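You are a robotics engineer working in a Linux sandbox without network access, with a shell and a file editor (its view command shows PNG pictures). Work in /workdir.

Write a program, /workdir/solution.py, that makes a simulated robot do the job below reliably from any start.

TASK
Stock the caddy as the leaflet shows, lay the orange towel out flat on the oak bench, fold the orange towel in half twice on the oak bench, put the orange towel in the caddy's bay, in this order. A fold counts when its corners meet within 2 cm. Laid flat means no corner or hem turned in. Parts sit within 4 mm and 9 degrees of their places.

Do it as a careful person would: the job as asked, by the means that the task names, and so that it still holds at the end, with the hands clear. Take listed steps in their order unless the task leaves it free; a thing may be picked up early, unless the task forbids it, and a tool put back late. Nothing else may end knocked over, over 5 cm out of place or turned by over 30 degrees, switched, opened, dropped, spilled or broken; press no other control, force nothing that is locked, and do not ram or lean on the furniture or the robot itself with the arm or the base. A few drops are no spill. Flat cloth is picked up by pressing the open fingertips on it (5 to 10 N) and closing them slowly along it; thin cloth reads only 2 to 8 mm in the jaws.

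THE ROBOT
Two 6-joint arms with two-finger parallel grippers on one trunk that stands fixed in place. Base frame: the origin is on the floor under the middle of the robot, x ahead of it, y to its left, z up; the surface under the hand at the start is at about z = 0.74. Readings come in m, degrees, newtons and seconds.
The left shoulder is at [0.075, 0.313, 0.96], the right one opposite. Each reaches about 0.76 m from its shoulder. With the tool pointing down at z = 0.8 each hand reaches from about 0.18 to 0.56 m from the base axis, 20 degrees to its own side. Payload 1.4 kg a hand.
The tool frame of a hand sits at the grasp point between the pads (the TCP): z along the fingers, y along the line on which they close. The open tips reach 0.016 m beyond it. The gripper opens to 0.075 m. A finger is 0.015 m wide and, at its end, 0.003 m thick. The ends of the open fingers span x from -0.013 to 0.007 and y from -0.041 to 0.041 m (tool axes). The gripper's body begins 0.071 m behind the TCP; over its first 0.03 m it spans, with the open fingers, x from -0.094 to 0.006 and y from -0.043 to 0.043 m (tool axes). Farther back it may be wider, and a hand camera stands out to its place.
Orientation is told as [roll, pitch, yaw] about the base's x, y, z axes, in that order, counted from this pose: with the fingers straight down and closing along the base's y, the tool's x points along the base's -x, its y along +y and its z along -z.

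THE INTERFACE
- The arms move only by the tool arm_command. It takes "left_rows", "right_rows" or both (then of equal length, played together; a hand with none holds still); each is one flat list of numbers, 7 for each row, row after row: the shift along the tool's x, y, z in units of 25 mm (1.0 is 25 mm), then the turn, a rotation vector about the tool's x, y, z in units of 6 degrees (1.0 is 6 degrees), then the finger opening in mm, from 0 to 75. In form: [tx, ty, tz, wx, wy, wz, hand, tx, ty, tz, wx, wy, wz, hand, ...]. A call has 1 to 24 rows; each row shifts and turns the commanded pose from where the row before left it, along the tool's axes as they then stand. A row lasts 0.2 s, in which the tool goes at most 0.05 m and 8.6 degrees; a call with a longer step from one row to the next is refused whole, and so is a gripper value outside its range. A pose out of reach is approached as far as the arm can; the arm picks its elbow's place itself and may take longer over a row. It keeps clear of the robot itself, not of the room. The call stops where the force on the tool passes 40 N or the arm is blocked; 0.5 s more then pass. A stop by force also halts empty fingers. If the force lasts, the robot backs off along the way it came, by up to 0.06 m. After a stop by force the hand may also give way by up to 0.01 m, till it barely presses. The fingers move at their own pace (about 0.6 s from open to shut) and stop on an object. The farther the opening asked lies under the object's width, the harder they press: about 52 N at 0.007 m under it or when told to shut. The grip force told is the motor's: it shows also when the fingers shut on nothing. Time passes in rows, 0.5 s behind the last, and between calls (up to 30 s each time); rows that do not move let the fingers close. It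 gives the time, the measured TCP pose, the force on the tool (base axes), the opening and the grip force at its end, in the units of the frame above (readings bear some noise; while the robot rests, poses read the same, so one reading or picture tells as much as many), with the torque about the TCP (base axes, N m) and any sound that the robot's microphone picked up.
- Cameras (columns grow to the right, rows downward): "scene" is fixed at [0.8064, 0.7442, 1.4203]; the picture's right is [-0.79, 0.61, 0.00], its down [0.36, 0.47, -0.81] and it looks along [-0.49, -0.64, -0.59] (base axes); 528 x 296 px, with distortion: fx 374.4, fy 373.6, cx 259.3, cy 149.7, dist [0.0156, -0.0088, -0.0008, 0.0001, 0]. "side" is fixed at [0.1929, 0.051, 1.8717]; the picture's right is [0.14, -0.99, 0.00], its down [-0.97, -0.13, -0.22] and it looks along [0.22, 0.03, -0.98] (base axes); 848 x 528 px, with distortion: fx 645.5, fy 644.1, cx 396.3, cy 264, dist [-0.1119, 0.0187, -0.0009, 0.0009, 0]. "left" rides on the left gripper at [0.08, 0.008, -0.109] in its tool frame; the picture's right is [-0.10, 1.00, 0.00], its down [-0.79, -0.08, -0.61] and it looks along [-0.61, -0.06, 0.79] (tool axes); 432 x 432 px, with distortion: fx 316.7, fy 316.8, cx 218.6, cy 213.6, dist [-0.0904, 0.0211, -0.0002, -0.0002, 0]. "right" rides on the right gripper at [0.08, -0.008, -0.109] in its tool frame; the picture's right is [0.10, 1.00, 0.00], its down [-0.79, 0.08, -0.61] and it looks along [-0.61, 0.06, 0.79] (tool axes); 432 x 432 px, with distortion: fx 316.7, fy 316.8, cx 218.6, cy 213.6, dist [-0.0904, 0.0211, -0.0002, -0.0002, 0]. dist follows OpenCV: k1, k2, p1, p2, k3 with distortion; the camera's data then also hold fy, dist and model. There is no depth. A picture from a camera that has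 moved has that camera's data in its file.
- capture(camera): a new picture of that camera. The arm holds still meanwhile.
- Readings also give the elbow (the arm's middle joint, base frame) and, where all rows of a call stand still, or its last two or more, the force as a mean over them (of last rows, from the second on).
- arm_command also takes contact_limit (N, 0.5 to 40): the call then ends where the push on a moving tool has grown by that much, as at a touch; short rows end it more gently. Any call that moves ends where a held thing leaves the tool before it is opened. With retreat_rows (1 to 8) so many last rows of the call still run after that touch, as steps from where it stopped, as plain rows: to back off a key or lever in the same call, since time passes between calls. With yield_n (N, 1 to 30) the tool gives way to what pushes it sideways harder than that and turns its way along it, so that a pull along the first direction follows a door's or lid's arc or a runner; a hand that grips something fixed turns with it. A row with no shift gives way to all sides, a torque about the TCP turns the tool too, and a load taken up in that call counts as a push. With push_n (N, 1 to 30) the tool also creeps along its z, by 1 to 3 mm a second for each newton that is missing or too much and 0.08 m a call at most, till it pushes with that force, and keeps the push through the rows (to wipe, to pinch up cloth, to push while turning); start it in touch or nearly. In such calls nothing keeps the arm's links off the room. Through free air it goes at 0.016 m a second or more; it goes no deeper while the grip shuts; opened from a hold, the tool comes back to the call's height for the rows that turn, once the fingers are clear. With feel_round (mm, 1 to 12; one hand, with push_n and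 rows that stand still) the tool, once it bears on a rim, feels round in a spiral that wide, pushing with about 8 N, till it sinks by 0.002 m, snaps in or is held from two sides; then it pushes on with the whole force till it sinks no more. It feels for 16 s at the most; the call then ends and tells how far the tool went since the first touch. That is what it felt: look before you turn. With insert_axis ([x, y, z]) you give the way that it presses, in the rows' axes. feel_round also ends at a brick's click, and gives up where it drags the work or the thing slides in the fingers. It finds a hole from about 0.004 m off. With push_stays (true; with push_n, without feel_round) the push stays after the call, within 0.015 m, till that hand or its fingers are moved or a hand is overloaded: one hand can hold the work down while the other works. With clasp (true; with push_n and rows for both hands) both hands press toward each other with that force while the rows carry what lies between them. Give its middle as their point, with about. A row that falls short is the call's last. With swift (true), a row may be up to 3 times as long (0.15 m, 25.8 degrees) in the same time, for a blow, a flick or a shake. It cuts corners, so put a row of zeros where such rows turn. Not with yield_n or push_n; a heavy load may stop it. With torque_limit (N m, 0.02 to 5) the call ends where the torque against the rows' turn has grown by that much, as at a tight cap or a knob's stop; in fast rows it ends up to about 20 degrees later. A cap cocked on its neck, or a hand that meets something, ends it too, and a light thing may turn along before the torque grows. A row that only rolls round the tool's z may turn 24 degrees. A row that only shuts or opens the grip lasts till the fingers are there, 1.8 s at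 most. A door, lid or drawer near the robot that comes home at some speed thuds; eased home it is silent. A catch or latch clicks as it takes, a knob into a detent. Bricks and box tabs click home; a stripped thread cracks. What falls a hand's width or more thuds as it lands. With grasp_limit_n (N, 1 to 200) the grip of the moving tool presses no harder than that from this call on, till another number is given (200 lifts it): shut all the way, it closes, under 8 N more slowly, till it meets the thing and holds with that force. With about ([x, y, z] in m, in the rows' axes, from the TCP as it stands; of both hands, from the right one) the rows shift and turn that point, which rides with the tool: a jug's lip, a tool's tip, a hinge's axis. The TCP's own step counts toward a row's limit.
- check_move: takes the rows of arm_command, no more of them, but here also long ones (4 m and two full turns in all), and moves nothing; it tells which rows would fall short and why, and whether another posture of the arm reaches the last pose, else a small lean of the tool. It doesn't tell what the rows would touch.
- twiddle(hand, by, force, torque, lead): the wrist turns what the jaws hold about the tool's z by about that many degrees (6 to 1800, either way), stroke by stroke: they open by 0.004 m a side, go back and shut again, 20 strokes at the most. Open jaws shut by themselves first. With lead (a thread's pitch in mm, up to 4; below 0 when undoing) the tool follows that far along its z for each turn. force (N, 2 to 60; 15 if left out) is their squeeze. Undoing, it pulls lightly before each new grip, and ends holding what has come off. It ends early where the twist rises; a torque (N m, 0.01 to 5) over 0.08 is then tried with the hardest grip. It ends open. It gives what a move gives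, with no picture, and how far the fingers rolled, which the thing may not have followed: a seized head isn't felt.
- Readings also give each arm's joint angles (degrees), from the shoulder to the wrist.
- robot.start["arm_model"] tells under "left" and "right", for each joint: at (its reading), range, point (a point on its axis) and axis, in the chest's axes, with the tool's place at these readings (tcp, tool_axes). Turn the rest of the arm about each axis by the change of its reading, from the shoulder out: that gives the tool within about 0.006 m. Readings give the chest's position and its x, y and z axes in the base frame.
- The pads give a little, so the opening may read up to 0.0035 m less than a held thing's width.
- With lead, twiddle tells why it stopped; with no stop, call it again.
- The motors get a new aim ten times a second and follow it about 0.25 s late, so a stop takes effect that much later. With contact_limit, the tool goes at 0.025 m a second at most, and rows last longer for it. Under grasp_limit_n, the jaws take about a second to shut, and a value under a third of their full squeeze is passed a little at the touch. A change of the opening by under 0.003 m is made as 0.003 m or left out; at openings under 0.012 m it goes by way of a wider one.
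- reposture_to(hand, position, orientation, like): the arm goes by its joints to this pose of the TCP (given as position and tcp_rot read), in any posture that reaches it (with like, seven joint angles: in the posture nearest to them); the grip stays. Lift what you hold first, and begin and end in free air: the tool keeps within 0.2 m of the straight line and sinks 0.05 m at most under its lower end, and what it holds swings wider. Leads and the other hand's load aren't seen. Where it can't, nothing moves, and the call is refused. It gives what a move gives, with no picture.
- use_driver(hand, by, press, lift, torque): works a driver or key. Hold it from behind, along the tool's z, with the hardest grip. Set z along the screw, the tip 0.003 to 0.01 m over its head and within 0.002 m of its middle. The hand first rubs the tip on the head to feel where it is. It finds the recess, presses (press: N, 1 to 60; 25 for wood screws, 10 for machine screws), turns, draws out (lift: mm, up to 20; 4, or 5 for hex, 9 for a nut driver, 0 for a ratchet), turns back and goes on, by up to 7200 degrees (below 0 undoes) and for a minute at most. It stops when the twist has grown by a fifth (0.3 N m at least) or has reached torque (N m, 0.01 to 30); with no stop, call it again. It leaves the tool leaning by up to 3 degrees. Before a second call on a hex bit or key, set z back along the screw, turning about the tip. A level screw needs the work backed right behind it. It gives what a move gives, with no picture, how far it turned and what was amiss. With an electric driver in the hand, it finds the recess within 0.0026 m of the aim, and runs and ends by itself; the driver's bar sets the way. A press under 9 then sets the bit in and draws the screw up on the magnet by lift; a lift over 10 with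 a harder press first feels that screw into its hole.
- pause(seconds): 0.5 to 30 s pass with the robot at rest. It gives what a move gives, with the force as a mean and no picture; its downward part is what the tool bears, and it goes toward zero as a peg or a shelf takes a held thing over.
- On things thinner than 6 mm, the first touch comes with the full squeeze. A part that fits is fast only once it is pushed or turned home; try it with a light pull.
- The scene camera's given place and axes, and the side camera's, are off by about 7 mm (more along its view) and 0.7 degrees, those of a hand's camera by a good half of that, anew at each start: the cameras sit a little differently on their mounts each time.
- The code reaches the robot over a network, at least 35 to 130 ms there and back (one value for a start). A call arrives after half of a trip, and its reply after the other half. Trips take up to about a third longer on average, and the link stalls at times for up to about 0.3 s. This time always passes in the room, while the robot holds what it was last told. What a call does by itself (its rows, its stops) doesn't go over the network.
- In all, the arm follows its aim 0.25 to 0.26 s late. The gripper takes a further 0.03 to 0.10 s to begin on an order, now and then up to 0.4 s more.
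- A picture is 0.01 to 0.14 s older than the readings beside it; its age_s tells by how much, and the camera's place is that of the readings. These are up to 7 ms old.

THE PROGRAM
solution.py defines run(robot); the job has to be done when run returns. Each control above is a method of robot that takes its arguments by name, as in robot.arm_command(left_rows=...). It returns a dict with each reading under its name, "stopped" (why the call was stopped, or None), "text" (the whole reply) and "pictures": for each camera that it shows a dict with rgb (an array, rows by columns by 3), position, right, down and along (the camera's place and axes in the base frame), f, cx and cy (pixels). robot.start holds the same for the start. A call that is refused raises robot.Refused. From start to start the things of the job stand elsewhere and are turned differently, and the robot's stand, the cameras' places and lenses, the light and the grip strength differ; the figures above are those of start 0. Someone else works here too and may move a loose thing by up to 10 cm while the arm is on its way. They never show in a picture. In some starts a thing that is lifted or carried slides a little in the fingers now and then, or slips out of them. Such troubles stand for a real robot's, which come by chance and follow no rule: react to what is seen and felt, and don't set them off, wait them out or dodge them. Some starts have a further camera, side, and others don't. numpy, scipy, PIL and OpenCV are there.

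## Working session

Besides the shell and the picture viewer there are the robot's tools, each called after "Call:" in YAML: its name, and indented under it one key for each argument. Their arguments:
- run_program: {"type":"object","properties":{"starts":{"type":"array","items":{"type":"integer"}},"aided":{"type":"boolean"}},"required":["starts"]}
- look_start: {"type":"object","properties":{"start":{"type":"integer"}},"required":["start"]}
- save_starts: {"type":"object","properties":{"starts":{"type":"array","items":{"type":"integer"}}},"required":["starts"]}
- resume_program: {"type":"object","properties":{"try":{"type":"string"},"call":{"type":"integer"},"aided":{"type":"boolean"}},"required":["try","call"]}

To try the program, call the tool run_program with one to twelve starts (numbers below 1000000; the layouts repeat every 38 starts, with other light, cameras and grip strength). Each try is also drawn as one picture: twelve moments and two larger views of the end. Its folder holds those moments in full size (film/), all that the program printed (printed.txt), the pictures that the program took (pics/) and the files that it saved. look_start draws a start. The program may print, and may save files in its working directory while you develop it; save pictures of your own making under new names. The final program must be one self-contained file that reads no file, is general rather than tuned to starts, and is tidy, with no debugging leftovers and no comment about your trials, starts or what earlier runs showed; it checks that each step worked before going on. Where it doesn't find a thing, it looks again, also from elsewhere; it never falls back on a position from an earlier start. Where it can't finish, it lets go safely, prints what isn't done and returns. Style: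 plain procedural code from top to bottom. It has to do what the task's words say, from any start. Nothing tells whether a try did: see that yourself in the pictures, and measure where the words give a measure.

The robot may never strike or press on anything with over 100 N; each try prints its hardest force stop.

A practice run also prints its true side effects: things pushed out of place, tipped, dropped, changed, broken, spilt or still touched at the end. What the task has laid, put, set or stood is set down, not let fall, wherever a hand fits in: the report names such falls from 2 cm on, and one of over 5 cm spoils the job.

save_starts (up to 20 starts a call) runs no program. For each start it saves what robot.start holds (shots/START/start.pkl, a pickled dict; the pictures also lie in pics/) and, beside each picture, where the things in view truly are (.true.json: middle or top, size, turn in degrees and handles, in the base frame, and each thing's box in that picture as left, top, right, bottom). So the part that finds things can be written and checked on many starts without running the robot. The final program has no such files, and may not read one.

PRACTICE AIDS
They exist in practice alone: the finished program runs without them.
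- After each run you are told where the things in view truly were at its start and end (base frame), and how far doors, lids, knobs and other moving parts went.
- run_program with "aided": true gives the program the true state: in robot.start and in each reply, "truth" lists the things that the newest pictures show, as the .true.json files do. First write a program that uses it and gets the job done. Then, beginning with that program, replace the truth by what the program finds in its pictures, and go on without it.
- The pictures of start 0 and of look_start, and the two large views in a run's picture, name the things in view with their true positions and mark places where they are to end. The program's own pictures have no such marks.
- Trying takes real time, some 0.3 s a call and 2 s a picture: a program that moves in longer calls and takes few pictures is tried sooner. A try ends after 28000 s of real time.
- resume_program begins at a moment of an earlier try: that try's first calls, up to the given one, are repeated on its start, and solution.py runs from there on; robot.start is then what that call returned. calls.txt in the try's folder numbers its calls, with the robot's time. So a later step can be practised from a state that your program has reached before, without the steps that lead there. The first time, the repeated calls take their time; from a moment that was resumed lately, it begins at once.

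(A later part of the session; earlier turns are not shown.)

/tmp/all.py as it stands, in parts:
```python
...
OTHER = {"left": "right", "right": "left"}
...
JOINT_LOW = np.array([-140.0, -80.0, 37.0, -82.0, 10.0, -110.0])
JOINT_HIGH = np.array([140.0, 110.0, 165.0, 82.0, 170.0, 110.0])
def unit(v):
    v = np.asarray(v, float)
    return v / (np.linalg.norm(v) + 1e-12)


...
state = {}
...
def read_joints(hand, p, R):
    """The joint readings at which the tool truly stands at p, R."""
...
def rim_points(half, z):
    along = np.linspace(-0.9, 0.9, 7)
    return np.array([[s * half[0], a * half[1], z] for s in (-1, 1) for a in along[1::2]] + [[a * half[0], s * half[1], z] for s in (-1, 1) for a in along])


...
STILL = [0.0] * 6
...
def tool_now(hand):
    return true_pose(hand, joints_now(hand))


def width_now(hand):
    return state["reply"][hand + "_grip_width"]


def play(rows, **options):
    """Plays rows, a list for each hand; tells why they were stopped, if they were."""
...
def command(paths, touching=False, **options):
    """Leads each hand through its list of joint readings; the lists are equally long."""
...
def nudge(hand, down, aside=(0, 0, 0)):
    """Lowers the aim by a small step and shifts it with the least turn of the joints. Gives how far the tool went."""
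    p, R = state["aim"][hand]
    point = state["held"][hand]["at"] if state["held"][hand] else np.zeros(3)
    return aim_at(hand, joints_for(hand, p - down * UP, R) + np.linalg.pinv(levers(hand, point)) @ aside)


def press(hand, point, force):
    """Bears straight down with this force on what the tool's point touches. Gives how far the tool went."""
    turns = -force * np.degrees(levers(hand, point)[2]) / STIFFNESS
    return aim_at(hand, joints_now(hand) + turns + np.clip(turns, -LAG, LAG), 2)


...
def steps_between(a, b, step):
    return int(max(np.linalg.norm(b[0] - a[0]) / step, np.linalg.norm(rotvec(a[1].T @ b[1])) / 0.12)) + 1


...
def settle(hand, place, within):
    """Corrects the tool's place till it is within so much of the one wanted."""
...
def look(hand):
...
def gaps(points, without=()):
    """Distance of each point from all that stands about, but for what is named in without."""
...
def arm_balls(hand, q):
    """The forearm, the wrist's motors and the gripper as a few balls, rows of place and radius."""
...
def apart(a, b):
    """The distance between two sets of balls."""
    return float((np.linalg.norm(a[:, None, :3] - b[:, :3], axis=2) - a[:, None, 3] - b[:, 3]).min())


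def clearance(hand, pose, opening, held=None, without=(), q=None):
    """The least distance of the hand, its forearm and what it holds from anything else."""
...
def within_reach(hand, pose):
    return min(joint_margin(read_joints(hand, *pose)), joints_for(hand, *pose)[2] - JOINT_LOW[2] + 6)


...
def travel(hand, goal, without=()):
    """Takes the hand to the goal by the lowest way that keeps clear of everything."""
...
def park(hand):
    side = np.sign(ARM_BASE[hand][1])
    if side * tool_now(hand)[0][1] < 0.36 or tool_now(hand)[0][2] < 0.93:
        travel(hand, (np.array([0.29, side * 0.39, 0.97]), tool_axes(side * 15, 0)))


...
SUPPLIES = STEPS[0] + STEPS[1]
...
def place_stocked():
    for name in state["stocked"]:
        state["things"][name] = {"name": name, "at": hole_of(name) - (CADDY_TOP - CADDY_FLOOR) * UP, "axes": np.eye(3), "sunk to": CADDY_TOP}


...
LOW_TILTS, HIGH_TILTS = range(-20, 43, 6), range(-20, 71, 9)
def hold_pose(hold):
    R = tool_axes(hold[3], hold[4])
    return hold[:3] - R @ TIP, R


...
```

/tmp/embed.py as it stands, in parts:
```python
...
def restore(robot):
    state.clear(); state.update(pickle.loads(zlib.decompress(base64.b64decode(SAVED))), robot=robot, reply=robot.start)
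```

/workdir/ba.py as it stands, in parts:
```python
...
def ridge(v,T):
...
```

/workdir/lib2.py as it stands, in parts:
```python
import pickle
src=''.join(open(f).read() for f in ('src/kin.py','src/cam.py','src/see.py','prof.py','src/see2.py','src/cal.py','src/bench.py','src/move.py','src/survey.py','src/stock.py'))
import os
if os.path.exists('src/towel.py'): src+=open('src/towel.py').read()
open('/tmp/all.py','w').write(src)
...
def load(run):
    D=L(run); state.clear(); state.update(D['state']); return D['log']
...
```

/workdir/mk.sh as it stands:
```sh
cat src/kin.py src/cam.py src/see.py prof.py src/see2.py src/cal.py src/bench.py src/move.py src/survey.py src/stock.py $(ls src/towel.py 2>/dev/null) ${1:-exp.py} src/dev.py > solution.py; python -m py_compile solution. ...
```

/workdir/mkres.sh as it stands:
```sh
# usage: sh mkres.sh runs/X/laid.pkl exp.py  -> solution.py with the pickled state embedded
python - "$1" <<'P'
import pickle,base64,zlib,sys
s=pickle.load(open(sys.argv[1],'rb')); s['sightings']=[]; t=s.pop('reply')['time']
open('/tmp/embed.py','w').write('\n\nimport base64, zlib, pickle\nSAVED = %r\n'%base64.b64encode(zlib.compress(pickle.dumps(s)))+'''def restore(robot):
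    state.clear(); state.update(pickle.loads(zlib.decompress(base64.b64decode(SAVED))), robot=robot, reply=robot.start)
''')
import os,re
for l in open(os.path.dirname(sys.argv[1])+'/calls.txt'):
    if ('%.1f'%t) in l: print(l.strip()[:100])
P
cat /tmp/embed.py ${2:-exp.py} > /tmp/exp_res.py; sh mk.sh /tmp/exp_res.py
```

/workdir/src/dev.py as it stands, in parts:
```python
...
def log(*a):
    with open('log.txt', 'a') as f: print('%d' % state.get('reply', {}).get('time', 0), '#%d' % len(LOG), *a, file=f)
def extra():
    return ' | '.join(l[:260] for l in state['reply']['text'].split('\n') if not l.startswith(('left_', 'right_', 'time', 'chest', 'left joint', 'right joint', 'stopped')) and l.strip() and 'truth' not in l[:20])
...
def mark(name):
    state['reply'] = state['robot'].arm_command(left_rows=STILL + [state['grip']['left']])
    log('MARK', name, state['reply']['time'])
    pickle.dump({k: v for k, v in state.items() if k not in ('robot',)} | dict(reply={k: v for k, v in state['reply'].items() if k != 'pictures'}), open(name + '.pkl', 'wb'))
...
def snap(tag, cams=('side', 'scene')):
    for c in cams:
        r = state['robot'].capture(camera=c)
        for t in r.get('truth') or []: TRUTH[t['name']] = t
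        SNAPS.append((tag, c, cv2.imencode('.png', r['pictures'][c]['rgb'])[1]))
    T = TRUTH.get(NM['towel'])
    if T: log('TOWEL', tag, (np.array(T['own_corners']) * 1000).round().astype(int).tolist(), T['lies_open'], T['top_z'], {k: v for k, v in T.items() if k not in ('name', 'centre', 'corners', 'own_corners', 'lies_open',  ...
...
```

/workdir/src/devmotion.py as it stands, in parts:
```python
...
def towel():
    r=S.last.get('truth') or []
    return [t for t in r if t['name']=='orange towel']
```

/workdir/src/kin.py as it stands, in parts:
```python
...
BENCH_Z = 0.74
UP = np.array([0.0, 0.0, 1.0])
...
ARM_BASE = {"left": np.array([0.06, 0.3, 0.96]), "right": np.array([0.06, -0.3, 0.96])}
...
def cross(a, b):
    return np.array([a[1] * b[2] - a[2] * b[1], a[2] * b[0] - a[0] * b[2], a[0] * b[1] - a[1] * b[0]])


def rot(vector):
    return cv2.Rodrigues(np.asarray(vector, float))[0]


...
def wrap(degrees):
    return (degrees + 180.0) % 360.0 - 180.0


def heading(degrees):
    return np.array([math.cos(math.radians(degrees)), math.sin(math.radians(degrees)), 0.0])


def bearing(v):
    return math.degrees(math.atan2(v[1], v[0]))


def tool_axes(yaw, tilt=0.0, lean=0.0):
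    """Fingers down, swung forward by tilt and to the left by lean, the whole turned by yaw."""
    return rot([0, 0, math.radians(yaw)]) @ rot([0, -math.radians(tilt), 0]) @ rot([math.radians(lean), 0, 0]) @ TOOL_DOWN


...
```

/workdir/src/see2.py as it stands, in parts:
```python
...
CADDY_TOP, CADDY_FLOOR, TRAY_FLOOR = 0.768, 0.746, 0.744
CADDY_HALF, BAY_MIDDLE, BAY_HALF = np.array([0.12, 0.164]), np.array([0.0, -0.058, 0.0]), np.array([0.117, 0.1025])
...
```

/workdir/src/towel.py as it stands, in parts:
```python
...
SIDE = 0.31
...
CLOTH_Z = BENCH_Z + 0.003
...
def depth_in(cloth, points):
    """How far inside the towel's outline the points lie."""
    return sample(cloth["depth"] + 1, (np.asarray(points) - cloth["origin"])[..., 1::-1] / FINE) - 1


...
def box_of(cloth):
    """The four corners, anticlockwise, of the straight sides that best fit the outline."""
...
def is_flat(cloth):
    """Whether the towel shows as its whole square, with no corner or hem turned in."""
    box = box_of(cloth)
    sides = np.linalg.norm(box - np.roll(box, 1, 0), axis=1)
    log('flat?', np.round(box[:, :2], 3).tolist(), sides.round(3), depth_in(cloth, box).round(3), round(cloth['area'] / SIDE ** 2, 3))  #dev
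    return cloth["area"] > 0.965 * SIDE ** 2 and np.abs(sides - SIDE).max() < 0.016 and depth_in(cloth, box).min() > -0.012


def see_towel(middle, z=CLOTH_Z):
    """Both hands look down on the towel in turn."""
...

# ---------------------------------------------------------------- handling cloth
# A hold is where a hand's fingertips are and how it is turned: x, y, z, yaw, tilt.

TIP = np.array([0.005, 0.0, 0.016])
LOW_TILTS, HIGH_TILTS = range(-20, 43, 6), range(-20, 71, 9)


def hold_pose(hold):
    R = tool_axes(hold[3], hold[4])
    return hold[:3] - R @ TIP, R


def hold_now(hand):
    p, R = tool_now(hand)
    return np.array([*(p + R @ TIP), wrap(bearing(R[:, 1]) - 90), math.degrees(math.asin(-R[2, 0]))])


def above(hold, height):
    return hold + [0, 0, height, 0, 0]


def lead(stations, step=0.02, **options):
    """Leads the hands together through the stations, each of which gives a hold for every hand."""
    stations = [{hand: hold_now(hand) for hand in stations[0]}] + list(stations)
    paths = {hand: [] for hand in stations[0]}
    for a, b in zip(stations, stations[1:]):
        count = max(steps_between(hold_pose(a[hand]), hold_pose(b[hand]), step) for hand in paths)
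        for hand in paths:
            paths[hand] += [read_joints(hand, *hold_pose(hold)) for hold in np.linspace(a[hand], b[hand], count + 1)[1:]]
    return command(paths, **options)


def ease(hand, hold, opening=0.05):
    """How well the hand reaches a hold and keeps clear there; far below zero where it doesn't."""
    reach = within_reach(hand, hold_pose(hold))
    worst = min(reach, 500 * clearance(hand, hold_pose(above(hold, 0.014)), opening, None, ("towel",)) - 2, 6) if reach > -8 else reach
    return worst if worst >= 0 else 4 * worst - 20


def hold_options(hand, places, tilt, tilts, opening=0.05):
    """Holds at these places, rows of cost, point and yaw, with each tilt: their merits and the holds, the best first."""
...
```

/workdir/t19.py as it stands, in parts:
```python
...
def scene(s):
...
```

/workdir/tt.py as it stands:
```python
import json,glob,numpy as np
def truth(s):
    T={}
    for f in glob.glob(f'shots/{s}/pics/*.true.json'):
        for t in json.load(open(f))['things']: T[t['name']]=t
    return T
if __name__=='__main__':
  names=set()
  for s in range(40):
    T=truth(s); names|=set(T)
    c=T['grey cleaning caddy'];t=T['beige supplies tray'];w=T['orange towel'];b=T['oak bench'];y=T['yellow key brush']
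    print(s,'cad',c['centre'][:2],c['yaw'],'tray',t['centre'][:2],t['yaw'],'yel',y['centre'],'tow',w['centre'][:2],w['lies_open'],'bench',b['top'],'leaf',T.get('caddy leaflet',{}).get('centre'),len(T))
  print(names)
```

```bash
cd /workdir && cat > t37.py <<'E'
exec(open('lib2.py').read())
D=load('020_start12'); state['things']={}; state['unknowns']={h:np.zeros(19) for h in OTHER}
JOINT_LOW[:]=[-140,-80,37,-85,8,-114]; JOINT_HIGH[:]=[140,110,165,85,172,114]
T0=TIP.copy(); TIP=np.array([-0.05,0,-0.0123])
xs=np.arange(0.24,0.66,0.01)
print('long pinch right, max x; cols y', (0.1,0.05,0,-0.05,-0.1,-0.15,-0.3,-0.4))
for yaw in (110,90,70,50,30,15,0,-15,-30,-45,-60,-75,-90,-105,-120):
    o=[]
    for y in (0.1,0.05,0,-0.05,-0.1,-0.15,-0.3,-0.4):
        ok=[x for x in xs if within_reach('right',hold_pose(np.array([x,y,0.746,yaw,-34])))>0]
        o.append('%.2f-%.2f'%(min(ok),max(ok)) if ok else '    -    ')
    print('%4d'%yaw,*o)
TIP=T0
print('tip pinch right, any tilt <=42, max x')
for yaw in (130,110,90,70,50,30,0,-30,-50,-70,-90):
    o=[]
    for y in (0.1,0.05,0,-0.05,-0.1,-0.15,-0.3,-0.4):
        ok=[x for x in np.arange(0.2,0.75,0.01) if max(within_reach('right',hold_pose(np.array([x,y,0.746,yaw,t]))) for t in LOW_TILTS)>0]
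        o.append('%.2f-%.2f'%(min(ok),max(ok)) if ok else '    -    ')
    print('%4d'%yaw,*o)
E
OMP_NUM_THREADS=1 python t37.py
```

```text
long pinch right, max x; cols y (0.1, 0.05, 0, -0.05, -0.1, -0.15, -0.3, -0.4)
 110     -     0.24-0.34 0.24-0.42 0.24-0.48 0.24-0.52 0.24-0.55 0.24-0.61     -    
  90     -         -     0.24-0.35 0.24-0.42 0.24-0.47 0.24-0.50 0.24-0.57 0.24-0.58
  70     -         -     0.24-0.30 0.24-0.37 0.24-0.42 0.24-0.46 0.24-0.53 0.24-0.54
  50     -         -     0.24-0.28 0.24-0.34 0.24-0.38 0.24-0.42 0.24-0.49 0.24-0.50
  30     -     0.24-0.25 0.24-0.30 0.24-0.34 0.24-0.38 0.24-0.40 0.24-0.45 0.24-0.46
  15     -     0.24-0.28 0.24-0.32 0.24-0.36 0.24-0.38 0.24-0.40 0.24-0.44 0.24-0.44
   0 0.24-0.27 0.24-0.32 0.24-0.35 0.24-0.38 0.24-0.40 0.24-0.41 0.24-0.43 0.24-0.43
 -15 0.24-0.31 0.24-0.35 0.24-0.39 0.24-0.41 0.24-0.42 0.24-0.43 0.24-0.44 0.24-0.42
 -30 0.24-0.35 0.24-0.39 0.24-0.42 0.24-0.44 0.24-0.45 0.24-0.46 0.24-0.45 0.24-0.43
 -45 0.24-0.39 0.24-0.43 0.24-0.45 0.24-0.47 0.24-0.48 0.24-0.49 0.24-0.48 0.24-0.44
 -60 0.31-0.43 0.26-0.46 0.24-0.49 0.24-0.50 0.24-0.51 0.24-0.52 0.24-0.51 0.24-0.47
 -75     -     0.44-0.50 0.37-0.52 0.29-0.54 0.24-0.55 0.24-0.55 0.24-0.54 0.24-0.50
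 -90     -         -         -     0.53-0.57 0.40-0.58 0.26-0.58 0.24-0.57 0.24-0.53
-105     -         -         -         -         -         -     0.24-0.60 0.24-0.57
-120     -         -         -         -         -         -     0.24-0.50 0.24-0.60
tip pinch right, any tilt <=42, max x
 130 0.20-0.41 0.20-0.45 0.20-0.49 0.20-0.53 0.20-0.57 0.20-0.60 0.24-0.39     -    
 110 0.20-0.46 0.20-0.49 0.20-0.51 0.20-0.52 0.20-0.54 0.20-0.56 0.20-0.61 0.26-0.63
  90 0.20-0.51 0.20-0.54 0.20-0.56 0.20-0.57 0.20-0.58 0.20-0.59 0.20-0.58 0.20-0.58
  70 0.20-0.55 0.20-0.58 0.20-0.60 0.20-0.62 0.20-0.63 0.20-0.63 0.20-0.62 0.20-0.58
  50 0.20-0.57 0.20-0.60 0.20-0.63 0.20-0.64 0.20-0.66 0.20-0.67 0.20-0.66 0.20-0.63
  30 0.20-0.57 0.20-0.61 0.20-0.64 0.20-0.66 0.20-0.67 0.20-0.69 0.20-0.69 0.20-0.67
   0 0.20-0.53 0.20-0.58 0.20-0.62 0.20-0.65 0.20-0.67 0.20-0.69 0.20-0.71 0.20-0.70
 -30 0.20-0.42 0.20-0.50 0.20-0.55 0.20-0.60 0.20-0.63 0.20-0.65 0.20-0.69 0.20-0.69
 -50 0.20-0.41 0.20-0.45 0.20-0.49 0.20-0.54 0.20-0.58 0.20-0.61 0.20-0.66 0.20-0.67
 -70 0.36-0.46 0.30-0.49 0.25-0.51 0.20-0.52 0.20-0.54 0.20-0.56 0.20-0.62 0.20-0.63
 -90     -         -     0.53-0.56 0.41-0.57 0.29-0.58 0.21-0.58 0.20-0.58 0.20-0.58
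```

```bash
cd /workdir && cat > t37.py <<'E'
exec(open('lib2.py').read())
import time
D=load('020_start12'); state['things']={}; state['unknowns']={h:np.zeros(19) for h in OTHER}
JOINT_LOW[:]=[-140,-80,37,-85,8,-114]; JOINT_HIGH[:]=[140,110,165,85,172,114]
T0=TIP.copy(); TIP=np.array([-0.05,0,-0.0123])
xs=np.arange(0.16,0.66,0.01)
for z,t in ((0.83,-35),(0.9,-35),(0.9,-25)):
  print(z,t,'long pinch right, max x; cols y', (0.1,0.05,0,-0.05,-0.1,-0.15,-0.3,-0.4))
  for yaw in (110,90,60,30,0,-30,-45,-60,-75,-90,-120):
    o=[]
    for y in (0.1,0.05,0,-0.05,-0.1,-0.15,-0.3,-0.4):
        ok=[x for x in xs if within_reach('right',hold_pose(np.array([x,y,z,yaw,t])))>0]
        o.append('%.2f-%.2f'%(min(ok),max(ok)) if ok else '    -    ')
    print('%4d'%yaw,*o)
t0=time.time()
for _ in range(200): within_reach('right',hold_pose(np.array([.4,0,.75,0,-34])))
print((time.time()-t0)/200)
E
OMP_NUM_THREADS=1 python t37.py; grep -n "def read_joints" -A14 src/cal.py;  grep -n "def true_pose" -A22 src/cal.py
```

```text
0.83 -35 long pinch right, max x; cols y (0.1, 0.05, 0, -0.05, -0.1, -0.15, -0.3, -0.4)
 110     -         -     0.16-0.38 0.16-0.46 0.16-0.51 0.16-0.55 0.17-0.61     -    
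  90     -         -     0.16-0.22 0.16-0.35 0.16-0.43 0.16-0.48 0.16-0.56 0.20-0.58
  60     -         -     0.16-0.18 0.16-0.26 0.16-0.33 0.16-0.38 0.16-0.47 0.16-0.50
  30     -     0.16-0.17 0.16-0.23 0.16-0.27 0.16-0.31 0.16-0.34 0.16-0.40 0.16-0.42
   0 0.16-0.23 0.16-0.27 0.16-0.30 0.16-0.33 0.16-0.35 0.16-0.36 0.16-0.38 0.16-0.37
 -30 0.16-0.34 0.16-0.38 0.16-0.40 0.16-0.41 0.16-0.42 0.16-0.42 0.16-0.40 0.16-0.37
 -45 0.17-0.39 0.16-0.42 0.16-0.44 0.16-0.46 0.16-0.46 0.16-0.46 0.16-0.43 0.16-0.38
 -60 0.30-0.43 0.26-0.46 0.22-0.48 0.18-0.50 0.16-0.51 0.16-0.51 0.16-0.47 0.16-0.42
 -75     -     0.43-0.50 0.36-0.52 0.29-0.53 0.22-0.54 0.17-0.54 0.16-0.52 0.16-0.46
 -90     -         -         -     0.53-0.57 0.39-0.58 0.25-0.58 0.16-0.56 0.16-0.52
-120     -         -         -         -         -         -     0.20-0.51 0.16-0.60
0.9 -35 long pinch right, max x; cols y (0.1, 0.05, 0, -0.05, -0.1, -0.15, -0.3, -0.4)
 110     -         -         -     0.16-0.37 0.16-0.47 0.16-0.53 0.16-0.59     -    
  90     -         -         -         -     0.16-0.30 0.16-0.41 0.16-0.54 0.16-0.56
  60     -         -         -         -     0.16-0.16 0.16-0.25 0.16-0.41 0.16-0.46
  30     -         -         -     0.16-0.16 0.16-0.20 0.16-0.23 0.16-0.31 0.16-0.35
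   0 0.16-0.17 0.16-0.21 0.16-0.23 0.16-0.25 0.16-0.27 0.16-0.28 0.16-0.28 0.16-0.28
 -30 0.16-0.31 0.16-0.34 0.16-0.35 0.16-0.36 0.16-0.36 0.16-0.36 0.16-0.31 0.16-0.26
 -45 0.17-0.37 0.16-0.40 0.16-0.41 0.16-0.42 0.16-0.42 0.16-0.41 0.16-0.35 0.16-0.28
 -60 0.30-0.41 0.26-0.44 0.22-0.46 0.18-0.48 0.16-0.48 0.16-0.47 0.16-0.41 0.16-0.32
 -75     -     0.43-0.48 0.36-0.50 0.29-0.51 0.22-0.52 0.16-0.53 0.16-0.48 0.16-0.39
 -90     -         -         -     0.53-0.55 0.39-0.56 0.25-0.56 0.16-0.54 0.16-0.47
-120     -         -         -         -         -         -     0.16-0.51 0.16-0.58
0.9 -25 long pinch right, max x; cols y (0.1, 0.05, 0, -0.05, -0.1, -0.15, -0.3, -0.4)
 110     -         -     0.16-0.35 0.16-0.44 0.16-0.49 0.16-0.53 0.16-0.58     -    
  90     -         -     0.16-0.22 0.16-0.34 0.16-0.42 0.16-0.47 0.16-0.55 0.17-0.56
  60     -         -     0.16-0.17 0.16-0.26 0.16-0.32 0.16-0.37 0.16-0.47 0.16-0.49
  30     -     0.16-0.16 0.16-0.22 0.16-0.27 0.16-0.31 0.16-0.34 0.16-0.40 0.16-0.42
   0 0.16-0.22 0.16-0.26 0.16-0.30 0.16-0.33 0.16-0.35 0.16-0.36 0.16-0.38 0.16-0.37
 -30 0.16-0.33 0.16-0.36 0.16-0.38 0.16-0.40 0.16-0.41 0.16-0.42 0.16-0.40 0.16-0.36
 -45 0.18-0.37 0.16-0.40 0.16-0.43 0.16-0.44 0.16-0.45 0.16-0.45 0.16-0.43 0.16-0.38
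 -60 0.31-0.40 0.27-0.43 0.23-0.46 0.19-0.48 0.16-0.49 0.16-0.50 0.16-0.47 0.16-0.41
 -75     -     0.44-0.46 0.38-0.49 0.31-0.51 0.24-0.52 0.18-0.53 0.16-0.51 0.16-0.46
 -90     -         -         -         -     0.42-0.55 0.29-0.56 0.16-0.55 0.16-0.50
-120     -         -         -         -         -         -     0.16-0.45 0.16-0.57
0.0004813539981842041
35:def read_joints(hand, p, R):
36-    """The joint readings at which the tool truly stands at p, R."""
37-    aim, axes = p, R
38-    for _ in range(4):
39-        q = joints_for(hand, aim, axes)
40-        (got, got_axes), (plain, plain_axes) = true_pose(hand, q), pose_for(hand, q)
41-        aim, axes = p + plain - got, plain_axes @ got_axes.T @ R
42-    return joints_for(hand, aim, axes)
43-
44-
45-def mount_of(hand, unknowns=None):
46-    u = state["unknowns"][hand] if unknowns is None else unknowns
47-    place, axes = state["mount"][hand]
48-    return place + axes @ u[16:] / 1000.0, axes @ rot(np.radians(u[13:16]))
49-
23:def true_pose(hand, q, unknowns=None):
24-    """Where the tool truly is at these joint readings."""
25-    u = state["unknowns"][hand] if unknowns is None else unknowns
26-    upper, fore, wrist = np.sin(np.radians([q[1], q[1] + q[2] - FOREARM_BEND, q[1] + q[2] + q[3]]))
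27-    sag = [0.0032 * q[0] - 0.226 * u[4] + 0.031 * u[5], 0.93 + 0.29 * upper - 0.4 * fore, 0.5 * fore - 0.375, 0.4 + 0.55 * wrist, 0.0071 * (90 - q[4]), 0]
28-    p, R = pose_for(hand, q + sag + u[:6])
29-    R = R @ rot(UP * math.radians(u[6]))
30-    shift, tilt = base_error(hand, *u[3:6])
31-    p = p + shift + (R @ (u[7:10] + [-0.8, 0, -1.24]) + u[10:13] - 1.6 * heading(q[0])) / 1000.0
32-    return ARM_BASE[hand] + tilt @ (p - ARM_BASE[hand]), tilt @ R
33-
34-
35-def read_joints(hand, p, R):
36-    """The joint readings at which the tool truly stands at p, R."""
37-    aim, axes = p, R
38-    for _ in range(4):
39-        q = joints_for(hand, aim, axes)
40-        (got, got_axes), (plain, plain_axes) = true_pose(hand, q), pose_for(hand, q)
41-        aim, axes = p + plain - got, plain_axes @ got_axes.T @ R
42-    return joints_for(hand, aim, axes)
43-
44-
45-def mount_of(hand, unknowns=None):
```

```bash
cd /workdir && cp src/towel.py towel_v2.py && python - <<'E'
s=open('src/towel.py').read()
head=s[:s.index('# ---------------------------------------------------------------- handling cloth')]
new='''# ---------------------------------------------------------------- handling cloth
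# A hold is where a hand touches the cloth and how it is turned: x, y, z, yaw, tilt. The hand touches with its
# fingertips or, tilted back, with the whole sloping edges of its fingers, which pinch up a long ridge.

TIP, EDGE, EDGE_TILT = np.array([0.005, 0.0, 0.016]), np.array([-0.048, 0.0, -0.015]), -35.0
LOW_TILTS, HIGH_TILTS = range(-12, 43, 6), range(-11, 71, 9)
GOOD = 6.0


def touch_point(tilt):
    return TIP + min(max((-20 - tilt) / 8, 0), 1) * (EDGE - TIP)


def hold_pose(hold):
    R = tool_axes(hold[3], hold[4])
    return hold[:3] - R @ touch_point(hold[4]), R


def hold_now(hand):
    p, R = tool_now(hand)
    tilt = math.degrees(math.asin(-R[2, 0]))
    return np.array([*(p + R @ touch_point(tilt)), wrap(bearing(R[:, 1]) - 90), tilt])


def above(hold, height):
    return hold + [0, 0, height, 0, 0]


def lead(stations, step=0.02, **options):
    """Leads the hands together through the stations, each of which gives a hold for every hand."""
    stations = [{hand: hold_now(hand) for hand in stations[0]}] + list(stations)
    paths = {hand: [] for hand in stations[0]}
    for a, b in zip(stations, stations[1:]):
        count = max(steps_between(hold_pose(a[hand]), hold_pose(b[hand]), step) for hand in paths)
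        for hand in paths:
            paths[hand] += [read_joints(hand, *hold_pose(hold)) for hold in np.linspace(a[hand], b[hand], count + 1)[1:]]
    return command(paths, **options)


def ease(hand, hold, opening=0.05):
    """The merit of a hold: the degrees that the joints have left there, or 1 for each 3 mm of clearance."""
    reach = within_reach(hand, hold_pose(hold))
    return min(reach, clearance(hand, hold_pose(hold), opening, None, ("towel", "bench")) / 0.003 - 2, GOOD) if reach > -8 else reach


def best_of(candidates, merits):
    """The first of the candidates whose least merit is the highest, after that merit."""
    best = -math.inf, None
    for candidate in candidates:
        least = GOOD
        for merit in merits(candidate):
            least = min(least, merit)
            if least <= best[0] + 0.1:
                break
        else:
            best = least, candidate
        if best[0] >= GOOD:
            break
    return best


def hold_options(hand, places, tilt, tilts, opening=0.05):
    """Holds at these places, rows of cost, point and yaw, with each tilt: their merits and the holds, the best first."""
    options = [(min(merit, 4 * merit) - cost - 0.04 * abs(hold[4] - tilt), hold) for cost, point, yaw in places
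               for hold in (np.array([*point, yaw, t]) for t in tilts) for merit in [ease(hand, hold, opening)]]
    return sorted(options, key=lambda option: -option[0])[:45]


def best_station(options):
    """The holds, one from each hand's options, that suit best and keep the arms apart, after their merit."""
    if len(options) == 1:
        return next((choices[0][0], {hand: choices[0][1]}) for hand, choices in options.items())
    left, right = ([(merit, hold, arm_balls(hand, read_joints(hand, *hold_pose(hold)))) for merit, hold in options[hand]] for hand in OTHER)
    merit, a, b = max(((min(a[0], b[0]) + 0.5 * max(a[0], b[0]) + 1000 * min(apart(a[2], b[2]) - 0.012, 0), a[1], b[1]) for a in left for b in right), key=lambda choice: choice[0])
    return merit / 1.5, {"left": a, "right": b}


def station(points, yaws, tilt):
    """The best holds at these points, near these yaws and this tilt."""
    tilts = LOW_TILTS if min(point[2] for point in points.values()) < 0.8 else HIGH_TILTS
    merit, holds = best_station({hand: hold_options(hand, [(0.1 * abs(twist), point, yaws[hand] + twist) for twist in (0, -12, 12, -28, 28, -48, 48)], tilt, tilts)
                                 for hand, point in points.items()})
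    log('station', round(merit, 1), {h[0]: np.round(v, 3).tolist() for h, v in holds.items()})  #dev
    return holds


def pinch_places(cloth, corner, yaw, opening, margin, turns=range(-75, 76, 15)):
    """For yaws about this one, the place nearest to the corner that has both open fingertips on the cloth."""
    span = np.arange(-0.08, 0.081, 0.002)
    points, places = corner + np.stack(np.meshgrid(span, span, [0.0]), -1).reshape(-1, 3), []
    for turn in turns:
        tips = [points + s * (opening / 2 + 0.002) * heading(yaw + turn + 90) + a * heading(yaw + turn) for s in (-1, 1) for a in (-0.002, 0.004)]
        far = np.linalg.norm(points - corner, axis=1) + (np.min([depth_in(cloth, tip) for tip in tips], axis=0) < margin)
        places.append((0.05 * abs(turn) + 150 * max(0.0, far.min() - 0.5 * opening - 1.5 * margin), points[np.argmin(far)], yaw + turn))
    return places


def touch_down(hand, hold, opening, force):
    """Sets the open fingers on the cloth in small steps and bears on them. False if the hand doesn't get there."""
    state["grip"][hand] = 1000 * opening
    travel(hand, hold_pose(above(hold, 0.04)), ("towel",))
    lead([{hand: above(hold, 0.012)}], 0.008)
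    settle(hand, hold_pose(above(hold, 0.008))[0], 0.0015)
    if np.linalg.norm((hold_now(hand) - hold)[:3]) > 0.02:
        return False
    for _ in range(8):
        gap = hold_now(hand)[2] - hold[2]
        if gap < 0.001 or (nudge(hand, min(gap, 0.004))[2] > -0.0008 and gap < 0.003):
            break
    for push in (2.0, force):
        for _ in range(4):
            if press(hand, touch_point(hold[4]), push)[2] > -0.0012:
                break
    log('pressed', hand, np.round((hold_now(hand) - hold) * [1000, 1000, 1000, 1, 1], 1), state['reply'][hand + '_contact_force'], extra())  #dev
    return True


def pinch(holds, opening, force=7, keep_still=np.zeros(3)):
    """Presses the open fingers on the cloth and closes them slowly along it, but for those on the side keep_still. Gives the holds as they then are."""
    if not all(touch_down(hand, hold, opening, force) for hand, hold in holds.items()):
        return None
    for _ in range(3):
        rows, count = {}, int(max(width_now(hand) for hand in holds) / 0.004) + 1
        for hand in holds:
            (p, R), width, closing = state["aim"][hand], width_now(hand), heading(holds[hand][3] + 90)
            shift = width / 2 * (closing @ keep_still) * closing
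            state["aim"][hand], state["grip"][hand] = (p + shift, R), 0.0
            rows[hand] = [[*(shift @ R / count / 0.025), 0, 0, 0, w] for w in np.linspace(1000 * width, 0, count + 1)[1:]] + [STILL + [0.0]] * 2
        if not play(rows):
            break
        for hand in holds:
            state["grip"][hand] = 1000 * width_now(hand)
            press(hand, touch_point(holds[hand][4]), force)
    caught = {hand: np.array([*hold_now(hand)[:2], hold[2], hold_now(hand)[3], hold[4]]) for hand, hold in holds.items()}
    for hand in holds: log('closed', hand, opening, np.round((hold_now(hand) - holds[hand]) * [1000, 1000, 1000, 1, 1], 1), state['reply'][hand + '_contact_force'], width_now(hand), extra())  #dev
    lead([{hand: above(hold, 0.008) for hand, hold in caught.items()}], 0.004)
    return caught


def let_go(hands, opening, keep_still=np.zeros(3)):
    """Opens the fingers just over the bench, so that the cloth between them spreads again, and lifts the hands."""
    holds = {hand: hold_now(hand) for hand in hands}
    for part in (0.25, 0.5, 0.75, 1.0):
        for hand in holds:
            state["grip"][hand] = 1000 * opening * part
        lead([{hand: hold - [*(heading(hold[3] + 90) * (heading(hold[3] + 90) @ keep_still) * part * opening / 2), 0, 0] for hand, hold in holds.items()}], touching=True)
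    lead([{hand: above(hold_now(hand), 0.05) for hand in holds}], 0.01)


# ---------------------------------------------------------------- folding
# The towel is pinched along the line where it is to fold and lifted till its halves hang side by side.
# Then it is led down a ramp, so that the hanging hems land first and the fold last.

RAMP = ((0.2, 0.168), (0.12, 0.095), (0.03, 0.02), (0.0, 0.008))


def room_at(middle, way, half, overhang=0.012):
    """The merit of a patch of the bench, so long along the way and so wide: 1 for each 3 mm to the nearest thing or the front edge."""
    points = middle + np.vstack([rim_points(half, 0), [[a * half[0], b * half[1], 0] for a in (-1, 1) for b in (-1, 1)]]) @ rot(UP * math.radians(bearing(way))).T
    return min(gaps(points, ("bench", "towel")).min(), points[:, 0].min() - state["front"] + overhang) / 0.003


def spots_near(point, step=0.02):
    """Places on the bench, the nearest first."""
    spots = np.stack(np.meshgrid(np.arange(state["front"] + 0.08, 0.57, step / 2), np.arange(-0.2, 0.21, step), [CLOTH_Z]), -1).reshape(-1, 3)
    return spots[np.argsort(np.linalg.norm(spots - point, axis=1))]


def ramp_to(middle, way):
    return [middle + (SIDE / 4 - back) * way + height * UP for back, height in RAMP]


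def long_holds(middle, yaw, turns=(0, 180)):
    return [np.array([*middle, wrap(yaw + turn), EDGE_TILT]) for turn in turns]


def tip_ease(hand, point, yaw):
    """The merit of the best fingertip hold at this point that is twisted but little from this yaw."""
    options = [(twist, tilt) for twist in (0, -15, 15, -28, 28) for tilt in (12, 30, 42, -5)]
    return best_of(options, lambda option: [ease(hand, np.array([*point, yaw + option[0], option[1]])) - 0.1 * abs(option[0])])[0]


def plan_strip(holds):
    """Where to lay the towel once folded, so that a hand can pinch it along its middle: that place, the way and the hands' turn."""
    ends = {hand: hold[:3] for hand, hold in holds.items()}
    across, span = bearing(ends["left"] - ends["right"]) - 90, np.linalg.norm(ends["left"] - ends["right"])

    def merits(plan):
        middle, yaw = plan
        way, cost = heading(yaw), 0.04 * abs(yaw)
        yield GOOD - cost
        yield room_at(middle, way, (0.085, 0.165)) - cost
        yield max(ease(hand, long_holds(middle - 0.005 * way, yaw)[0], 0.06) for hand in OTHER) - cost
        yield room_at(middle - 0.05 * way, way, (0.08, 0.16), 0.1) + 2 - cost
        for point in ramp_to(middle, way)[::-3]:
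            for hand, side in (("left", 1), ("right", -1)):
                yield tip_ease(hand, point + side * span / 2 * cross(UP, way), holds[hand][3] + yaw - across) + 2 - cost

    spots = spots_near((ends["left"] + ends["right"]) / 2)
    return best_of(((middle, yaw) for yaw in (0, -15, 15, -30, 30, -45, 45, -60, 60) for middle in spots), merits)


def plan_square(hand, hold):
    """Where this hand is to lay the towel twice folded, so that the right hand can pinch it along its middle: that place, the way and the yaw."""
    def merits(plan):
        middle, way, yaw = plan
        yield room_at(middle, way, (0.085, 0.085), 0.005)
        for point in ramp_to(middle, way)[::-1]:
            yield ease(hand, long_holds(point, yaw)[0], 0.06) + 2 * (point[2] > 0.8)
        yield room_at(middle - 0.05 * way, way, (0.08, 0.08), 0.1) + 2
        yield max(ease("right", option, 0.075) for option in long_holds(middle, yaw, CARRY_TURNS))

    side, spots = np.sign(ARM_BASE[hand][1]), spots_near(hold[:3])
    return best_of(((middle, heading(side * (yaw + turn)), side * yaw) for yaw in (45, 60, 30, 75, 15, 0) for turn in (-90, 90) for middle in spots), merits)


CARRY_TURNS = (0, 90, 180, 270)


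def plan_bay():
    caddy = state["things"]["caddy"]
    middle = np.array([*(caddy["at"] + caddy["axes"][:, :2] @ BAY_MIDDLE[:2])[:2], CADDY_FLOOR + 0.012])
    options = [hold for twist in (0, -5, 5, -10, 10) for hold in long_holds(middle, bearing(caddy["axes"][:, 0]) + twist, (0, 90, 180, 270))]
    return best_of(options, lambda hold: (min(within_reach("right", hold_pose(above(hold, up))) + 30 * up, clearance("right", hold_pose(hold), 0.075, None, ("towel", "bench", "caddy")) / 0.003 - 2) for up in (0, 0.08)))
'''
open('src/towel.py','w').write(head+new)
s=open('src/kin.py').read()
print([l for l in open('src/see2.py') if 'BAY' in l])
E
sed -i 's/JOINT_LOW = .*/JOINT_LOW = np.array([-140.0, -80.0, 37.0, -82.0, 10.0, -110.0])/' src/kin.py; grep -n "JOINT_\|joint_margin\|within_reach" src/*.py | grep -v "^src/towel" | cut -c1-170
```

```text
['CADDY_HALF, BAY_MIDDLE, BAY_HALF = np.array([0.12, 0.164]), np.array([0.0, -0.058, 0.0]), np.array([0.117, 0.1025])\n']
src/kin.py:17:JOINT_LOW = np.array([-140.0, -80.0, 37.0, -82.0, 10.0, -110.0])
src/kin.py:18:JOINT_HIGH = np.array([140.0, 110.0, 165.0, 82.0, 170.0, 110.0])
src/kin.py:75:def joint_margin(q):
src/kin.py:77:    return float(min((q - JOINT_LOW).min(), (JOINT_HIGH - q).min()))
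src/move.py:263:def within_reach(hand, pose):
src/move.py:264:    return min(joint_margin(read_joints(hand, *pose)), joints_for(hand, *pose)[2] - JOINT_LOW[2] + 6)
src/move.py:271:        if z <= pose[0][2] or within_reach(hand, (p, pose[1])) > 0:
src/move.py:294:            spare = min(spare, clearance(hand, pose, opening, held, without, q) - need, (joint_margin(q) + 3) / 500, apart(arm_balls(hand, q), other) - 0.
src/move.py:322:        if within_reach(hand, pose) > 2 and clearance(hand, pose, state["grip"][hand] / 1000.0, state["held"][hand]) > state["berth"]:
src/stock.py:35:        reach = within_reach(hand, pose) + strain
src/stock.py:43:            way_reach = min(reach, *(within_reach(hand, (pose[0] + way, pose[1])) + strain for way in (0.08 * back, 0.035 * UP)))
```

```bash
cd /workdir && sed -i 's/JOINT_LOW = .*/JOINT_LOW = np.array([-140.0, -80.0, 37.0, -86.0, 10.0, -113.0])/; s/JOINT_HIGH = .*/JOINT_HIGH = np.array([140.0, 110.0, 165.0, 86.0, 170.0, 113.0])/' src/kin.py && cat > t38.py <<'E'
exec(open('t19.py').read().split("if __name__")[0])
import glob
def setup(s):
    scene(s)
    for r in glob.glob(f'runs/01[3-9]_start{s}'):
        try: state['things']['leaflet']=L(r[5:])['state']['things']['leaflet']
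        except Exception: pass
    if 'leaflet' not in state['things']: state['things']['leaflet']=dict(name='leaflet',at=np.array([state['front']+.41,0,BENCH_Z]),axes=np.eye(3))
    for n in SUPPLIES: state['stocked'].append(n)
    place_stocked()
if __name__=='__main__':
  for s in map(int,sys.argv[1:]):
    setup(s); t0=time.time(); del state['things']['towel']
    for shift in np.arange(0,0.13,0.02):
        m,c=best_of(spots_near(np.array([0.4,0,0.74])),lambda c:[room_at(c,heading(0),(.16,.16),0.005)])
        if m>4: break
        state['things']['tray']['at']=state['things']['tray']['at']+[0,0.02,0]
    holds={'left':np.array([*(c+[0,.14,0]),-90,10]),'right':np.array([*(c-[0,.14,0]),90,10])}
    o='%d f%.2f shift %.2f c%s'%(s,state['front'],shift,c[:2].round(2))
    m,(mid,yaw)=plan_strip(holds); t1=time.time()
    hand=max(OTHER,key=lambda h:ease(h,long_holds(mid,yaw)[0],0.06))
    m2,(mid2,way,yaw2)=plan_square(hand,long_holds(mid,yaw)[0]); t2=time.time()
    m3,h3=plan_bay()
    print(o,'| strip %.1f %s %d %s | sq %.1f %s way %d yaw %d | bay %.1f %s | %.0f %.0fs'%(m,mid[:2].round(2),yaw,hand[0],m2,mid2[:2].round(2),bearing(way),yaw2,m3,h3[[0,1,3]].round(2),t1-t0,t2-t1),flush=True)
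E
export OMP_NUM_THREADS=1; (python t38.py $(seq 0 2 37) > /tmp/a.txt & python t38.py $(seq 1 2 37) > /tmp/b.txt; wait); sort -n /tmp/a.txt /tmp/b.txt
```

```text
0 f0.22 shift 0.00 c[0.45 0.06] | strip 2.2 [0.34 0.08] 0 l | sq 6.0 [0.36 0.08] way -45 yaw 45 | bay 6.0 [ 0.4  -0.35 80.  ] | 2 0s
1 f0.17 shift 0.00 c[ 0.39 -0.  ] | strip 6.0 [ 0.35 -0.02] 0 r | sq 6.0 [ 0.35 -0.02] way 45 yaw -45 | bay 6.0 [  0.4   -0.34 -93.  ] | 0 0s
2 f0.22 shift 0.00 c[ 0.4 -0. ] | strip 6.0 [ 0.35 -0.02] 0 r | sq 6.0 [ 0.36 -0.02] way 45 yaw -45 | bay 6.0 [  0.45  -0.43 -84.  ] | 0 0s
3 f0.17 shift 0.08 c[0.39 0.04] | strip 5.7 [0.36 0.04] 0 l | sq 6.0 [0.36 0.04] way -45 yaw 45 | bay 6.0 [  0.32  -0.27 -81.  ] | 1 0s
4 f0.32 shift 0.00 c[0.49 0.02] | strip -3.3 [0.4  0.06] 0 l | sq 0.6 [0.43 0.1 ] way -14 yaw 75 | bay 6.0 [   0.51   -0.39 -117.  ] | 2 3s
5 f0.27 shift 0.08 c[0.45 0.08] | strip 5.9 [0.37 0.06] 0 l | sq 6.0 [0.4  0.06] way -29 yaw 60 | bay 6.0 [  0.49  -0.35 -78.  ] | 1 0s
6 f0.17 shift 0.00 c[ 0.37 -0.  ] | strip 6.0 [0.35 0.02] 0 l | sq 6.0 [0.35 0.02] way -45 yaw 45 | bay 6.0 [ 0.5 -0.4 66. ] | 0 0s
7 f0.22 shift 0.00 c[ 0.4 -0. ] | strip 6.0 [0.35 0.02] 0 l | sq 6.0 [0.36 0.02] way -45 yaw 45 | bay 6.0 [ 0.5 -0.4 63. ] | 0 0s
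8 f0.17 shift 0.00 c[ 0.4  -0.04] | strip 6.0 [ 0.37 -0.06] 0 r | sq 6.0 [ 0.37 -0.06] way 45 yaw -45 | bay 6.0 [ 0.36 -0.44 85.  ] | 0 0s
9 f0.32 shift 0.00 c[ 0.5  -0.08] | strip 1.2 [ 0.4  -0.08] 0 r | sq 6.0 [ 0.44 -0.08] way 14 yaw -75 | bay 6.0 [ 0.55 -0.48 89.  ] | 1 1s
10 f0.32 shift 0.00 c[ 0.5  -0.02] | strip -1.8 [ 0.4  -0.06] 0 r | sq 6.0 [ 0.44 -0.06] way 14 yaw -75 | bay 6.0 [ 0.5  -0.45 92.  ] | 1 1s
11 f0.17 shift 0.12 c[0.42 0.04] | strip 4.7 [0.38 0.06] 0 l | sq 6.0 [0.38 0.06] way -45 yaw 45 | bay 6.0 [ 0.32 -0.35 -4.  ] | 2 0s
12 f0.27 shift 0.00 c[ 0.45 -0.  ] | strip 5.7 [0.36 0.04] 0 l | sq 6.0 [0.4  0.04] way -29 yaw 60 | bay 6.0 [  0.41  -0.32 -90.  ] | 0 1s
13 f0.17 shift 0.00 c[ 0.38 -0.  ] | strip 6.0 [0.35 0.02] 0 l | sq 6.0 [0.35 0.02] way -45 yaw 45 | bay 6.0 [   0.58   -0.38 -110.  ] | 0 0s
14 f0.22 shift 0.00 c[0.4  0.04] | strip 5.0 [0.32 0.04] 0 l | sq 6.0 [0.36 0.04] way -45 yaw 45 | bay 6.0 [ 0.42 -0.39 70.  ] | 1 0s
15 f0.22 shift 0.00 c[0.41 0.02] | strip 2.3 [0.32 0.02] 0 l | sq 6.0 [0.36 0.02] way -45 yaw 45 | bay 6.0 [   0.36   -0.3  -106.  ] | 2 0s
16 f0.22 shift 0.00 c[ 0.4  -0.02] | strip 6.0 [ 0.36 -0.04] 0 r | sq 6.0 [ 0.36 -0.04] way 45 yaw -45 | bay 6.0 [   0.4    -0.39 -104.  ] | 0 0s
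17 f0.27 shift 0.08 c[0.48 0.02] | strip 1.9 [0.36 0.02] 0 l | sq 6.0 [0.4  0.02] way -29 yaw 60 | bay 6.0 [ 0.47 -0.39 96.  ] | 2 0s
18 f0.27 shift 0.00 c[0.45 0.02] | strip 5.6 [0.36 0.04] 0 l | sq 6.0 [0.4  0.04] way -29 yaw 60 | bay 4.7 [ 0.53 -0.42 99.  ] | 0 1s
19 f0.22 shift 0.00 c[ 0.4  -0.04] | strip 6.0 [ 0.37 -0.06] 0 r | sq 6.0 [ 0.37 -0.06] way 45 yaw -45 | bay 6.0 [ 0.52 -0.45 75.  ] | 0 0s
20 f0.32 shift 0.12 c[0.53 0.06] | strip 1.0 [0.4  0.08] 0 l | sq 2.0 [0.43 0.12] way -14 yaw 75 | bay 6.0 [ 0.46 -0.35 76.  ] | 2 3s
21 f0.22 shift 0.04 c[ 0.4 -0. ] | strip 6.0 [ 0.34 -0.  ] 0 l | sq 6.0 [ 0.36 -0.  ] way -45 yaw 45 | bay 6.0 [  0.36  -0.33 -82.  ] | 0 0s
22 f0.27 shift 0.06 c[0.45 0.08] | strip 3.4 [0.39 0.08] 0 l | sq 6.0 [0.4  0.08] way -29 yaw 60 | bay 6.0 [ 0.44 -0.32 89.  ] | 2 0s
23 f0.22 shift 0.00 c[ 0.42 -0.08] | strip 3.7 [ 0.39 -0.08] 0 r | sq 6.0 [ 0.39 -0.08] way 45 yaw -45 | bay 6.0 [ 0.42 -0.49 78.  ] | 1 0s
24 f0.22 shift 0.06 c[0.4  0.04] | strip 1.8 [0.36 0.04] 0 l | sq 6.0 [0.36 0.04] way -45 yaw 45 | bay 6.0 [ 0.41 -0.36 88.  ] | 2 0s
25 f0.22 shift 0.04 c[ 0.42 -0.04] | strip 2.4 [ 0.33 -0.04] 0 r | sq 6.0 [ 0.36 -0.04] way 45 yaw -45 | bay 6.0 [ 0.39 -0.44 86.  ] | 2 0s
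26 f0.22 shift 0.00 c[ 0.4  -0.06] | strip 6.0 [ 0.38 -0.08] 0 r | sq 6.0 [ 0.38 -0.08] way 45 yaw -45 | bay 6.0 [ 0.41 -0.44 92.  ] | 0 0s
27 f0.27 shift 0.06 c[ 0.45 -0.  ] | strip 2.3 [ 0.35 -0.  ] 0 l | sq 6.0 [ 0.4 -0. ] way -29 yaw 60 | bay 6.0 [ 0.51 -0.31 90.  ] | 2 1s
28 f0.17 shift 0.00 c[ 0.39 -0.  ] | strip 6.0 [0.35 0.02] 0 l | sq 6.0 [0.35 0.02] way -45 yaw 45 | bay 6.0 [  0.36  -0.32 -77.  ] | 0 0s
29 f0.22 shift 0.00 c[ 0.43 -0.04] | strip 3.9 [ 0.37 -0.04] 0 r | sq 6.0 [ 0.37 -0.04] way 45 yaw -45 | bay 6.0 [ 0.51 -0.36 87.  ] | 1 0s
30 f0.17 shift 0.00 c[ 0.4  -0.08] | strip 6.0 [ 0.35 -0.08] 0 r | sq 6.0 [ 0.35 -0.08] way 45 yaw -45 | bay 3.1 [ 0.35 -0.51 60.  ] | 0 0s
31 f0.17 shift 0.00 c[ 0.4 -0. ] | strip 6.0 [0.35 0.02] 0 l | sq 6.0 [0.35 0.02] way -45 yaw 45 | bay 6.0 [ 0.46 -0.44 81.  ] | 0 0s
32 f0.27 shift 0.02 c[0.47 0.02] | strip 2.3 [0.36 0.02] 0 l | sq 6.0 [0.4  0.02] way -29 yaw 60 | bay 6.0 [   0.42   -0.29 -104.  ] | 1 1s
33 f0.27 shift 0.00 c[ 0.49 -0.  ] | strip 2.3 [ 0.35 -0.  ] 0 l | sq 6.0 [ 0.4 -0. ] way -29 yaw 60 | bay 6.0 [ 0.49 -0.41 80.  ] | 2 1s
34 f0.27 shift 0.06 c[0.46 0.08] | strip 2.0 [0.36 0.08] 0 l | sq 6.0 [0.4  0.08] way -29 yaw 60 | bay 6.0 [ 0.46 -0.34 78.  ] | 2 0s
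35 f0.27 shift 0.12 c[0.56 0.14] | strip 1.3 [0.4  0.16] 0 l | sq 6.0 [0.4  0.14] way -14 yaw 75 | bay 6.0 [ 0.45 -0.26 86.  ] | 2 2s
36 f0.22 shift 0.00 c[ 0.4  -0.06] | strip 6.0 [ 0.38 -0.08] 0 r | sq 6.0 [ 0.38 -0.08] way 45 yaw -45 | bay 6.0 [ 0.4  -0.46 88.  ] | 0 0s
37 f0.32 shift 0.00 c[ 0.5  -0.04] | strip 0.4 [ 0.4  -0.08] 0 r | sq 6.0 [ 0.44 -0.08] way 14 yaw -75 | bay 0.7 [ 0.56 -0.48 97.  ] | 1 1s
```

```bash
cd /workdir && cat >> src/towel.py <<'E'


def fold_once(cloth):
    """Both hands pinch the towel at the middles of its side hems and fold it between them."""
    box = box_of(cloth)
    middle, hems = box.mean(0), sorted((box + np.roll(box, 1, 0)) / 2, key=lambda point: point[1])
    ends = {"left": hems[-1], "right": hems[0]}
    ahead = cross(unit(ends["left"] - ends["right"]), UP)
    holds = best_station({hand: hold_options(hand, [(0, end + 0.016 * unit(middle - end) - 0.003 * ahead, bearing(middle - end))], 10, LOW_TILTS) for hand, end in ends.items()})[1]
    holds = pinch(holds, 0.05)
    snap('1pinched')  #dev
    merit, (place, yaw) = plan_strip(holds)
    log('strip', merit, place, yaw)  #dev
    way, span = heading(yaw), np.linalg.norm((holds["left"] - holds["right"])[:3])
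    yaws = {"left": yaw - 90, "right": yaw + 90}
    stations = [station({hand: hold[:3] + RAMP[0][1] * UP for hand, hold in holds.items()}, yaws, 10)]
    stations += [station({hand: point - span / 2 * heading(yaws[hand]) for hand in holds}, yaws, 10) for point in ramp_to(place, way)]
    lead(stations[:2], 0.015, touching=True)
    snap('1back')  #dev
    lead(stations[2:], 0.012, touching=True)
    snap('1down')  #dev
    let_go(holds, 0.05, -way)
    return place


def fold_again(cloth):
    """One hand pinches the strip along its middle and folds it there."""
    box = box_of(cloth)
    middle, edges = box.mean(0), sorted((box + np.roll(box, 1, 0)) / 2, key=lambda point: point[1])
    yaw = bearing(edges[-1] - edges[0]) - 90
    hold = long_holds(middle - 0.008 * heading(yaw), yaw)[0]
    hand = max(OTHER, key=lambda hand: ease(hand, hold, 0.06))
    park(OTHER[hand])
    merit, (place, way, yaw) = plan_square(hand, hold)
    log('square', merit, place, way, yaw, ease(hand, hold))  #dev
    holds = pinch({hand: hold}, 0.06, 16)
    snap('2pinched'); look(hand)  #dev
    stations = [{hand: long_holds(point, yaw)[0]} for point in ramp_to(place, way)]
    lead([{hand: above(holds[hand], 0.04)}, stations[0]], 0.015, touching=True)
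    snap('2back'); look(hand)  #dev
    lead(stations[1:], 0.012, touching=True)
    snap('2down'); look(hand)  #dev
    let_go([hand], 0.06, -way)
    return place
E
cat > exp.py <<'E'


def run(robot):
    restore(robot)
    cloth = see_towel(np.array([0.44, 0.01, 0.743])); CLOTHS.append(cloth); is_flat(cloth)
    place = fold_once(cloth)
    cloth = see_towel(place, 0.747); CLOTHS.append(cloth); snap('fold1'); is_flat(cloth)
    mark('fold1')
    place = fold_again(cloth)
    cloth = see_towel(place, 0.752); CLOTHS.append(cloth); snap('fold2'); is_flat(cloth)
    mark('fold2')
E
sh mkres.sh runs/017_start12/laid.pkl
```

```text
164 246.6 s arm_command
```

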